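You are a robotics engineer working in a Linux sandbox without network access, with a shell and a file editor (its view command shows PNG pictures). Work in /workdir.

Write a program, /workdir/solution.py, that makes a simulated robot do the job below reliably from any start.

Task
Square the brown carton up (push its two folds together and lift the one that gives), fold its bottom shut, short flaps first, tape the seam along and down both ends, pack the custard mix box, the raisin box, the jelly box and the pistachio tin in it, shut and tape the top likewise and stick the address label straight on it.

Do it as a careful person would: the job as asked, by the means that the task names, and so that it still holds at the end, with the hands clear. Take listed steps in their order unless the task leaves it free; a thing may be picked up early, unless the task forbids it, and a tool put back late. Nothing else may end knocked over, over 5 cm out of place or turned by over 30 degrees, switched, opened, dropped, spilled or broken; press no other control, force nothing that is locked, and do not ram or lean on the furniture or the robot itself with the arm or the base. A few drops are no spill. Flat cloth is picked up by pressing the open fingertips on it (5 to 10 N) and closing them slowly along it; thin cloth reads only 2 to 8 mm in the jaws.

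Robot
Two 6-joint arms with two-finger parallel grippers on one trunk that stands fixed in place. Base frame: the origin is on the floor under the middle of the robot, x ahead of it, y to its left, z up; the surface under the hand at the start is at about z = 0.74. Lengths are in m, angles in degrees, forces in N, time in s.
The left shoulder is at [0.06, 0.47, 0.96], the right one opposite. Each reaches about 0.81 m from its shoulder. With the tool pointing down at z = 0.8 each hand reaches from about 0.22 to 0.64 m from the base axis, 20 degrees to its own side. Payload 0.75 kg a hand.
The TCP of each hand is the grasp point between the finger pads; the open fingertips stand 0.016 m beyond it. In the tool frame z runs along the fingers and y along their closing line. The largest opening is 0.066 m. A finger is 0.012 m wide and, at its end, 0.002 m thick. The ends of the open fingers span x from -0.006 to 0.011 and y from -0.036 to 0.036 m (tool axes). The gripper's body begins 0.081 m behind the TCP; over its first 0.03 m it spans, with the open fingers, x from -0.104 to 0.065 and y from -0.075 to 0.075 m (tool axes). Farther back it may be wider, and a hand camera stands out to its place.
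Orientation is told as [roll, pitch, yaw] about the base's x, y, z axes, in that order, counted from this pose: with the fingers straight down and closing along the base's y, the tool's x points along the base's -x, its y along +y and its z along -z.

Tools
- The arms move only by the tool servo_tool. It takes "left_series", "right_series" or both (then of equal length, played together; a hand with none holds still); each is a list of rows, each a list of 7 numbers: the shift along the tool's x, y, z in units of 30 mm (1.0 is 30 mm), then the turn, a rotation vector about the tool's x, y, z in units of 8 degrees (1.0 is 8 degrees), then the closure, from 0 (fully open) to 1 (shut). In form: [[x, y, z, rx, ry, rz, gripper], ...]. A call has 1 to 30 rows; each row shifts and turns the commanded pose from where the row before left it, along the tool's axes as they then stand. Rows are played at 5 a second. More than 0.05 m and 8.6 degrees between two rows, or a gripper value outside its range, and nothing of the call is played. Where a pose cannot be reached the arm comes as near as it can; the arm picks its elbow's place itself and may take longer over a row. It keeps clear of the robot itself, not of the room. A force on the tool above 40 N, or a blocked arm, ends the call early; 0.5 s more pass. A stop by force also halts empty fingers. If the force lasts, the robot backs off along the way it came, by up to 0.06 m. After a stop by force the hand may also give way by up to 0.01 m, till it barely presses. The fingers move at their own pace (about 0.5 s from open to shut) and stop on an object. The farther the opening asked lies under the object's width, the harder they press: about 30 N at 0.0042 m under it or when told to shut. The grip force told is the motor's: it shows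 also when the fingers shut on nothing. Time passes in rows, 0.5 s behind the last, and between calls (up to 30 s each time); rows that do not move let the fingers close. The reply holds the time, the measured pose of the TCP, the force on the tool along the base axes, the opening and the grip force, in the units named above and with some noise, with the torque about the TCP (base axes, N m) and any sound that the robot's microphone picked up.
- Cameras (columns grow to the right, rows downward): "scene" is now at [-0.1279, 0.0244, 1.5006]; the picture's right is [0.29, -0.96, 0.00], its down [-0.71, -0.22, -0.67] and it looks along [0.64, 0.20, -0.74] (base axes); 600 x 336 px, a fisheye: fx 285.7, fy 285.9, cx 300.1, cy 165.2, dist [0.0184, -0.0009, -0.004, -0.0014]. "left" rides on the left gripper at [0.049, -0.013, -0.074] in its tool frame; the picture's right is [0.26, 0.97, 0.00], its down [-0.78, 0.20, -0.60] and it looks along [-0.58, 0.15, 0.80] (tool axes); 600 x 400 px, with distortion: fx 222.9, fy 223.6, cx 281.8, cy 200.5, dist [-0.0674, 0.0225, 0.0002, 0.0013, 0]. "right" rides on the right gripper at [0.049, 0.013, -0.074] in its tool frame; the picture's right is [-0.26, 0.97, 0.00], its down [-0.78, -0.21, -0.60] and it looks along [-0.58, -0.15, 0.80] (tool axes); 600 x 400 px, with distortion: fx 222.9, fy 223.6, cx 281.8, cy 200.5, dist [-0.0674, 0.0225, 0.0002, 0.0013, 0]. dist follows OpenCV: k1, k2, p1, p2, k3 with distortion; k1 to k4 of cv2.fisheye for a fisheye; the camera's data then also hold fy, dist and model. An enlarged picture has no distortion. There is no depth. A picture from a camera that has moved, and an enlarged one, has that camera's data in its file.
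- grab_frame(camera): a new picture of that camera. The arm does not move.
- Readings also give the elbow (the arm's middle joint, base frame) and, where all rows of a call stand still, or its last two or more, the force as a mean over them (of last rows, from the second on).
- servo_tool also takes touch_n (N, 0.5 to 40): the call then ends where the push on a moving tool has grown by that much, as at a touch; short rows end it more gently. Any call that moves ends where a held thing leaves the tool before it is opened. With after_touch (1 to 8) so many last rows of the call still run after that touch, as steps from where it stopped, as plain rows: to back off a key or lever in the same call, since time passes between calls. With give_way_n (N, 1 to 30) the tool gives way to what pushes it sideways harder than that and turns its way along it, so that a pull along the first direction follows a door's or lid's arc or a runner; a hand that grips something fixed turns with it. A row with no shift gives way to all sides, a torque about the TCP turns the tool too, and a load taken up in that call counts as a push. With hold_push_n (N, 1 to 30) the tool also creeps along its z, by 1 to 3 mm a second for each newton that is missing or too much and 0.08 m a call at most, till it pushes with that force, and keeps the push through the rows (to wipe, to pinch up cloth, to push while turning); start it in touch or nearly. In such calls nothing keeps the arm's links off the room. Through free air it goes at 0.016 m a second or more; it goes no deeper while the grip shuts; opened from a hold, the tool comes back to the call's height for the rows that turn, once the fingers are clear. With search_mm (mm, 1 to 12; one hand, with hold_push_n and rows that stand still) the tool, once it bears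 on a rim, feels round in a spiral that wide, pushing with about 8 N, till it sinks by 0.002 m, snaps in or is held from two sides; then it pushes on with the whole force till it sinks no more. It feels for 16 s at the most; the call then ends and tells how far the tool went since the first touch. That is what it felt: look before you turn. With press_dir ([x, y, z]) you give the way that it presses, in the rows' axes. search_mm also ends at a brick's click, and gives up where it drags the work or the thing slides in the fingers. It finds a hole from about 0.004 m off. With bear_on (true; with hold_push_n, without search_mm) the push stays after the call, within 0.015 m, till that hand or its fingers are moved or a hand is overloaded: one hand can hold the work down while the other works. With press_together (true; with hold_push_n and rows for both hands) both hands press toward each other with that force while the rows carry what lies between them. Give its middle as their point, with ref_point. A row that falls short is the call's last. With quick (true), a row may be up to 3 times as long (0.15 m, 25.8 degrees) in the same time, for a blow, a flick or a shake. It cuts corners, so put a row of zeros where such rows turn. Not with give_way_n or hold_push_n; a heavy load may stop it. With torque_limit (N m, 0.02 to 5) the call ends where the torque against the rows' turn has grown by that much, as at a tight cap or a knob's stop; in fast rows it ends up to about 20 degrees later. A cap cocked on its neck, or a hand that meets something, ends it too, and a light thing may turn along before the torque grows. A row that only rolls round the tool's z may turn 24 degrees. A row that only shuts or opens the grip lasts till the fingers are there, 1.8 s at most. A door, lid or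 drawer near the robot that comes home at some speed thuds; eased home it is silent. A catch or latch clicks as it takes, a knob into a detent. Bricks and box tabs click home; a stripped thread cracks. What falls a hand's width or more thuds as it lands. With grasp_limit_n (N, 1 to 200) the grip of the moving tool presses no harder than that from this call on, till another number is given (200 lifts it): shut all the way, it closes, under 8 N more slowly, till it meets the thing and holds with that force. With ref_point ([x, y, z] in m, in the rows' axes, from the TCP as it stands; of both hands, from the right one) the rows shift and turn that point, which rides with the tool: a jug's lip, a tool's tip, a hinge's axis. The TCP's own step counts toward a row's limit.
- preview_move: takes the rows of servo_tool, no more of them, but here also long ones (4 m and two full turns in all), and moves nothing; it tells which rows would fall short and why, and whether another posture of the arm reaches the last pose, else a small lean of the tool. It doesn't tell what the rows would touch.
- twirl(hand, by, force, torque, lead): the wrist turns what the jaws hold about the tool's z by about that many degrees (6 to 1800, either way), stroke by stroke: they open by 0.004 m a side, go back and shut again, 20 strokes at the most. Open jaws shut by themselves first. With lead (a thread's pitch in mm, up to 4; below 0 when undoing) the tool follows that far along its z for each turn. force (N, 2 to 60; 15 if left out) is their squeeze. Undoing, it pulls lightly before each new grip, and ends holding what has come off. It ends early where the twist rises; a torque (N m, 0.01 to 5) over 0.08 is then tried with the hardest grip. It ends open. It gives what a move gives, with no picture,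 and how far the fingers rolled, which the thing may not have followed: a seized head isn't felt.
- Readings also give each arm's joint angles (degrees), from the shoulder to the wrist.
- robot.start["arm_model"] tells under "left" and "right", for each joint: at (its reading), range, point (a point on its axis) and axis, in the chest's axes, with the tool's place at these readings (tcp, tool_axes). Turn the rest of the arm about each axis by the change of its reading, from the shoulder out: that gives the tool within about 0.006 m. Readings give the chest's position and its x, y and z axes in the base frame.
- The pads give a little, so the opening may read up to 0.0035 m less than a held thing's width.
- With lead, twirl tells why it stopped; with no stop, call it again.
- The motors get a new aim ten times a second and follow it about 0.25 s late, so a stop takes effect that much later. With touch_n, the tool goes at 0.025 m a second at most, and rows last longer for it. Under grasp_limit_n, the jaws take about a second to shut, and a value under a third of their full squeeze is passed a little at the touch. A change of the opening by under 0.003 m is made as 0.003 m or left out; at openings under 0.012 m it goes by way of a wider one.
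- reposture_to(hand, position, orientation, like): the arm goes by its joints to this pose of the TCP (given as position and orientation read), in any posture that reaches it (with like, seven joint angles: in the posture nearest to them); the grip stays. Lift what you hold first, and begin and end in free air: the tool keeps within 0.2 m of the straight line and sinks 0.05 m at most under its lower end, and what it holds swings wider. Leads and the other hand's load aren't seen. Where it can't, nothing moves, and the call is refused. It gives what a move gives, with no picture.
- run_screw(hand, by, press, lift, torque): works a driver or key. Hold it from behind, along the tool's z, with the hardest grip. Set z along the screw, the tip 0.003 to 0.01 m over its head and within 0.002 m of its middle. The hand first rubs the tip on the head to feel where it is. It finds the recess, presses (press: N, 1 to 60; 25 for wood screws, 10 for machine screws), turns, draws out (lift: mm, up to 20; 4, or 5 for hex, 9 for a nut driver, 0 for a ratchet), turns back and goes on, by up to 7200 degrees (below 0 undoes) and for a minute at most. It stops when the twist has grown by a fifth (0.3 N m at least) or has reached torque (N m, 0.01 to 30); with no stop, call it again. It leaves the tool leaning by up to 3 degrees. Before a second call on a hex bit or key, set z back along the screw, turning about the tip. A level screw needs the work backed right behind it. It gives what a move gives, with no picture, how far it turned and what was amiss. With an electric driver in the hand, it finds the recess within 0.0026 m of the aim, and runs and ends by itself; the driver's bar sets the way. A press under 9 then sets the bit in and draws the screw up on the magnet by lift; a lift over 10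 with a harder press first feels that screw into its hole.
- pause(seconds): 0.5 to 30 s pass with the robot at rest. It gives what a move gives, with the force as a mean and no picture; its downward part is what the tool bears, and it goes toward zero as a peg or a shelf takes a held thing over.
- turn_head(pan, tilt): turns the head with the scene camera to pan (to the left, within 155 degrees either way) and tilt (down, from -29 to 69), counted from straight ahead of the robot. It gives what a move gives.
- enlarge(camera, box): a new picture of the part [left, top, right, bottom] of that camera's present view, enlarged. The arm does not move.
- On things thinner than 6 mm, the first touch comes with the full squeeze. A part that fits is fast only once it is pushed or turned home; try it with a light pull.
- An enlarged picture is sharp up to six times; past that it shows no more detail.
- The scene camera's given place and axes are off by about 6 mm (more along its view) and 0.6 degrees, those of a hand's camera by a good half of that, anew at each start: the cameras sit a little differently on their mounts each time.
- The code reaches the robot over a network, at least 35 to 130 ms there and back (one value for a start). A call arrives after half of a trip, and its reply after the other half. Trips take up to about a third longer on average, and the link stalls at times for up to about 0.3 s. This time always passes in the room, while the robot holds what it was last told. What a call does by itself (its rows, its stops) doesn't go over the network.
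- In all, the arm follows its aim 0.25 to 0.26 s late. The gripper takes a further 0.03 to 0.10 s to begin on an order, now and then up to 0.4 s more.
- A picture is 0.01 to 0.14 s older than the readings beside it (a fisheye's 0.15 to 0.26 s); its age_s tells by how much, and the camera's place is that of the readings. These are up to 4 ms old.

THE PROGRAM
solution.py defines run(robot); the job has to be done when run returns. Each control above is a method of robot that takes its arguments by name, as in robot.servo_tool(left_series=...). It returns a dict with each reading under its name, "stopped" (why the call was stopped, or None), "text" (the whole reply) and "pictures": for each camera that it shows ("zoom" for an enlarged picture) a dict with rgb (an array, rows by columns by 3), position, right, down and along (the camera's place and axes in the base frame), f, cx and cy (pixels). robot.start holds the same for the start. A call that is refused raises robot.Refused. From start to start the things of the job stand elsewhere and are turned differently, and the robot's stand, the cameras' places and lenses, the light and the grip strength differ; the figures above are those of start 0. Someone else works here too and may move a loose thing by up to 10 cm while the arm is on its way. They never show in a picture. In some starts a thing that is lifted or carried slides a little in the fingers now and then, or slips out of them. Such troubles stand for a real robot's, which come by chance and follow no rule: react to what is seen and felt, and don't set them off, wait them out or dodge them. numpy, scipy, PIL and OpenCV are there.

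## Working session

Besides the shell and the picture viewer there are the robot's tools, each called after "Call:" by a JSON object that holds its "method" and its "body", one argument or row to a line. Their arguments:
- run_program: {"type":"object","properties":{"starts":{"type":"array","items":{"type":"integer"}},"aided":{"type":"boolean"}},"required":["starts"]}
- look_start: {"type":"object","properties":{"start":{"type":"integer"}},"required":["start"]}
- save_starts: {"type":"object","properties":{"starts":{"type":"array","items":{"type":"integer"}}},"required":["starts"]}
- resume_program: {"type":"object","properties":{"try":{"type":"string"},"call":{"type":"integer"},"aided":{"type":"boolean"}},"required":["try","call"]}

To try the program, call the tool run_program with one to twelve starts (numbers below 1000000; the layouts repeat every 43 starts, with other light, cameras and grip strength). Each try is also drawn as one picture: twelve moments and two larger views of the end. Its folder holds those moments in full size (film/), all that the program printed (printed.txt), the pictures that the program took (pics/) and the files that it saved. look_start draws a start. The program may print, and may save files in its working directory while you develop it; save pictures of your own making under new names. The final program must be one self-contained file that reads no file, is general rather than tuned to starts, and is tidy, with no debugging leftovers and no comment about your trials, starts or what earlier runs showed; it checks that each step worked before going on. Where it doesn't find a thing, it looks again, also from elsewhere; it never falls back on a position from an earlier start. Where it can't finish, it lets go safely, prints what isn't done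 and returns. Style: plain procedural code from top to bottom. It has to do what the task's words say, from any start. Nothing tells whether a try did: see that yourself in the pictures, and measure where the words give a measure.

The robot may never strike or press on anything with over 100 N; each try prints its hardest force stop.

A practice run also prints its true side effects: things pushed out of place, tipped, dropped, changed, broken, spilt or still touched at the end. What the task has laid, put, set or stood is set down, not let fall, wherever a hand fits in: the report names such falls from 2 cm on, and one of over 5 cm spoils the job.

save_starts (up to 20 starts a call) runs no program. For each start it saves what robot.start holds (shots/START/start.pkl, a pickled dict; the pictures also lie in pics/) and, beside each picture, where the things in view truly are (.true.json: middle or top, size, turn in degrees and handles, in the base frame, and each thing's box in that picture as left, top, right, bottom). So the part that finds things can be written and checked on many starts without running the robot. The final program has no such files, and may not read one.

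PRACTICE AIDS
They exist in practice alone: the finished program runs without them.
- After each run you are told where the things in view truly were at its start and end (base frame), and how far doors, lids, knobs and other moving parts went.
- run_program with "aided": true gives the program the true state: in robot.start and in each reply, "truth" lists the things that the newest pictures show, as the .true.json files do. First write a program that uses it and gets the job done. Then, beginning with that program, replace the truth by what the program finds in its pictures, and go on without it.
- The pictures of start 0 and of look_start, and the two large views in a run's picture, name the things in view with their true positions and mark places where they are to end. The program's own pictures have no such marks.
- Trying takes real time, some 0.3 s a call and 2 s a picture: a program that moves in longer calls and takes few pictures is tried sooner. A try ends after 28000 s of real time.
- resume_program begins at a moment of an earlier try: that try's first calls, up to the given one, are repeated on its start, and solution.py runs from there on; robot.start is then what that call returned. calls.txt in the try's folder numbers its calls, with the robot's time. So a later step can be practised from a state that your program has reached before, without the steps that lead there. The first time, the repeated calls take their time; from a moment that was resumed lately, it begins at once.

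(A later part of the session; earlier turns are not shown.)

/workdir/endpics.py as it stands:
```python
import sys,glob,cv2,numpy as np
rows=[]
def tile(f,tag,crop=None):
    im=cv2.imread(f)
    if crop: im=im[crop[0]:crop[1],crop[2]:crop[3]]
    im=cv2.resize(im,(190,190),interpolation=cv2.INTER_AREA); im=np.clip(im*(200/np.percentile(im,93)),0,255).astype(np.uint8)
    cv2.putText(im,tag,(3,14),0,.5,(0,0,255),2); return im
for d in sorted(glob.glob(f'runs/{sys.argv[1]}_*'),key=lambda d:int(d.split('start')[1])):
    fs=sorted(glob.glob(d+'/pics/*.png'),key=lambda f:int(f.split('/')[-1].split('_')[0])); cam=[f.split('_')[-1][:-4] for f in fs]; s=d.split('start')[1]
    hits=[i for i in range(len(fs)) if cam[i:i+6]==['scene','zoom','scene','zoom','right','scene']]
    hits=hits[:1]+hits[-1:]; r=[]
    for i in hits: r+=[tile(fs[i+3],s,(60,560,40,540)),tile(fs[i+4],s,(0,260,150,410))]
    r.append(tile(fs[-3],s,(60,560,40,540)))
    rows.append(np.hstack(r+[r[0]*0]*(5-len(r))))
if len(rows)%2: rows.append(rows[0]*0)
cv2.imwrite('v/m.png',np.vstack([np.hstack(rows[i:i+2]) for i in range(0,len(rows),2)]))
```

```bash
cd /workdir && python3 endpics.py 137; awk '$1>=700 && $1<=800' runs/137_start117/calls.txt | awk '{printf "%s:%s:%s ", $1,$2,substr($4,1,4)} NF>4{print $0}'
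```

```text
700:1218.6:serv 701:1220.0:serv 702:1221.2:serv 703:1222.7:serv 704:1227.4:serv 705:1227.5:grab 706:1227.9:enla 707:1234.6:serv 708:1235.3:serv 709:1235.4:grab 710:1237.5:serv 711:1237.5:grab 712:1238.6:serv 713:1241.0:serv 714:1244.4:serv 715:1246.0:serv 716:1248.6:serv 717:1249.9:serv 718:1253.0:serv 719:1259.6:serv 720:1259.7:grab 721:1259.8:enla 722:1259.9:grab 723:1260.8:grab 724:1263.5:serv 725:1264.5:serv 726:1265.2:serv 727:1268.4:serv 728:1274.6:serv 729:1274.7:grab 730:1275.1:grab 731:1275.2:enla 732:1284.2:serv 733:1290.8:serv 734:1294.8:serv 735:1296.0:serv 736:1298.2:serv 737:1298.3:grab 738:1299.3:serv 739:1300.5:serv 740:1302.3:serv 741:1303.3:serv 742:1309.5:serv 743:1310.4:repo 744:1311.2:repo 745:1311.3:grab 746:1311.4:enla 747:1311.6:grab 748:1311.8:enla 749:1312.1:grab 750:1312.3:enla 751:1317.5:serv 752:1320.9:serv 753:1326.1:serv 754:1327.7:serv 755:1329.0:serv 756:1330.2:serv 757:1331.8:serv 758:1336.2:serv 759:1336.3:grab 760:1336.4:enla 761:1343.1:serv 762:1343.9:serv 763:1343.9:grab 764:1345.9:serv 765:1346.9:serv 766:1347.0:grab 767:1348.0:serv 768:1350.4:serv 769:1353.4:serv 770:1354.9:serv 771:1357.5:serv 772:1358.8:serv 773:1362.0:serv 774:1368.4:serv 775:1368.5:grab 776:1368.6:enla 777:1368.7:grab 778:1369.5:grab 779:1372.4:serv 780:1373.8:serv 781:1373.8:grab 782:1375.2:serv 783:1375.3:grab 784:1376.5:serv 785:1376.6:grab 786:1378.2:serv 787:1378.3:grab 788:1380.1:serv 789:1380.2:grab 790:1382.1:serv 791:1382.2:grab 792:1383.8:serv 793:1383.9:grab 794:1385.8:serv 795:1385.8:grab 796:1388.9:serv 797:1389.0:grab 798:1392.5:serv 799:1392.5:grab 800:1393.8:serv 
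```

View /workdir/v/m.png

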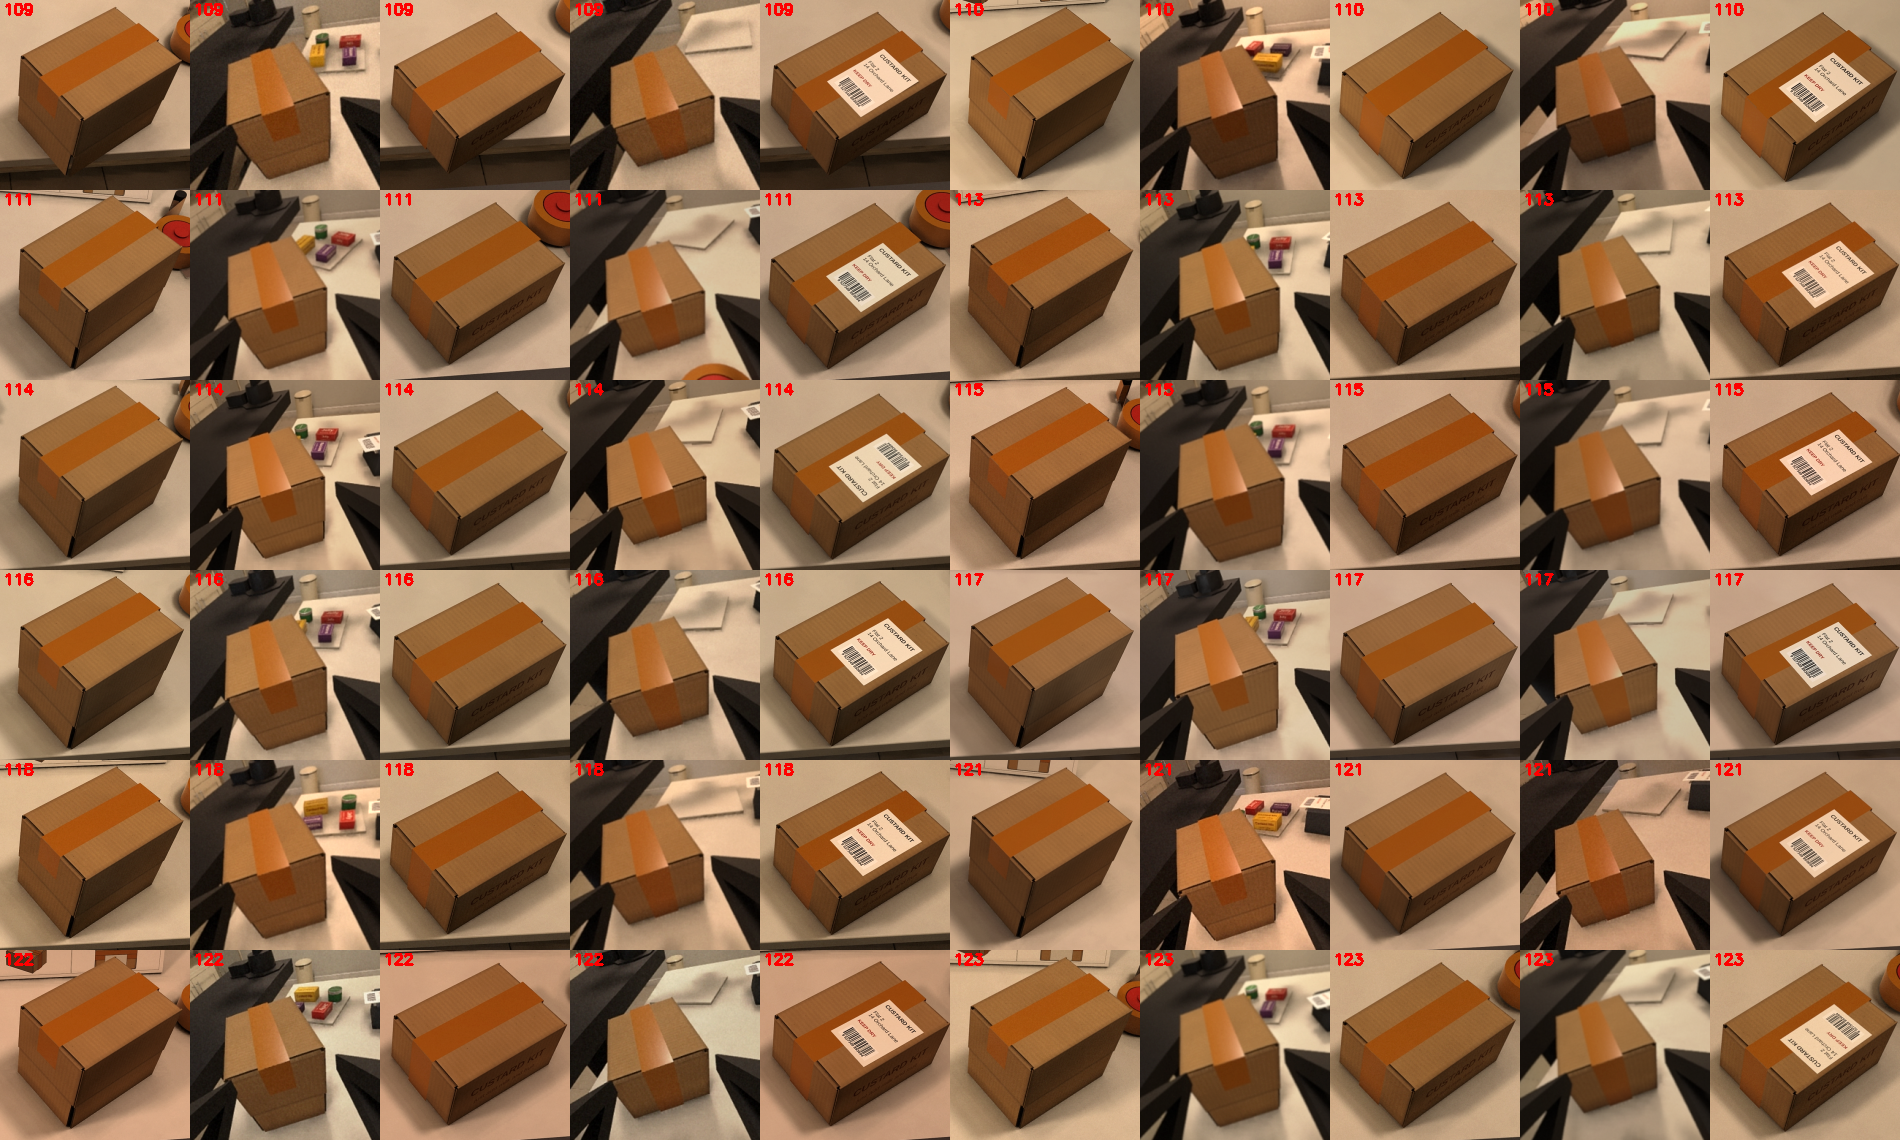

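```bash
cd /workdir && cmp solution.py keep/clean_e.py && echo same && wc -l solution.py && python3 -m py_compile solution.py && echo compiles && grep -nE "open\(|pickle|truth|imwrite|\.save\(|import " solution.py | head -20
```

```text
same
2236 solution.py
compiles
6:import cv2
7:import numpy as np
8:from scipy import ndimage, optimize
9:from scipy.spatial.transform import Rotation
```

View /workdir/v/m.png

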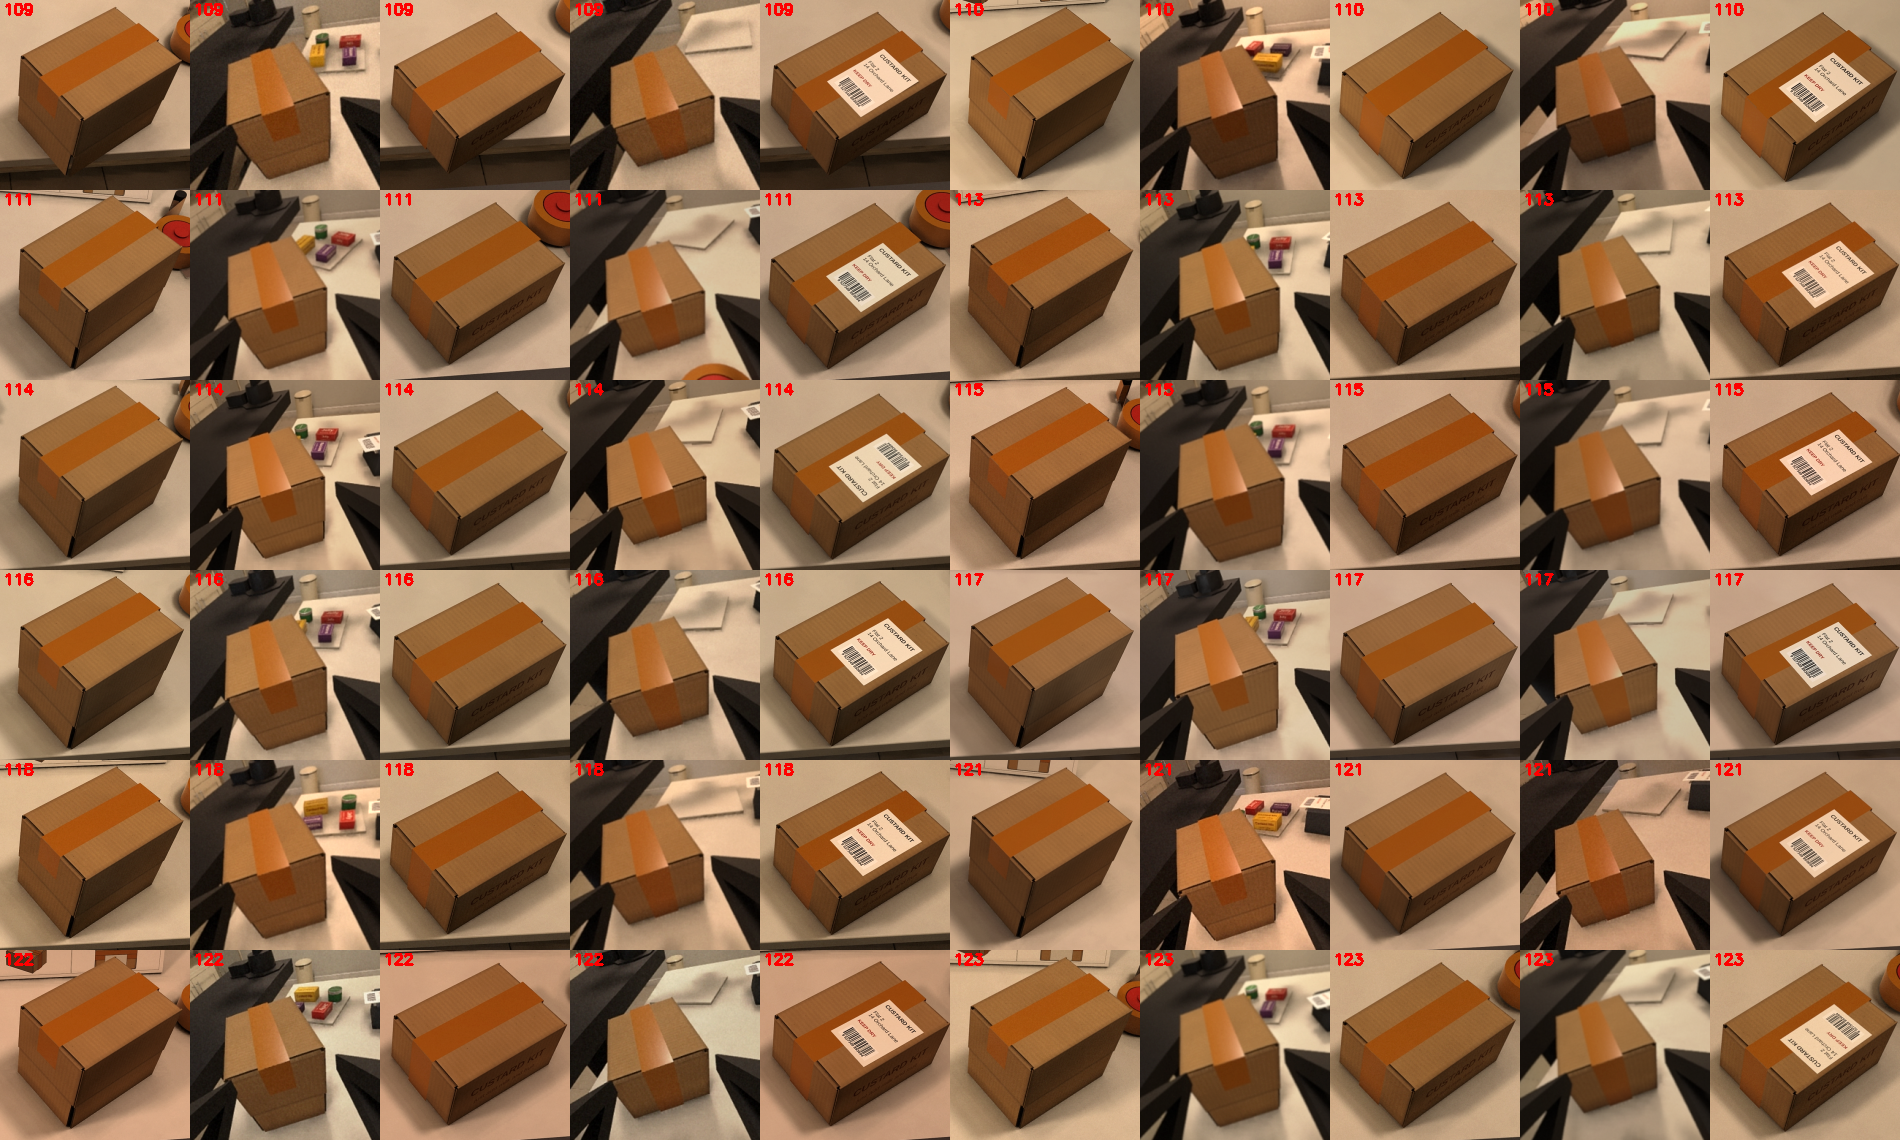

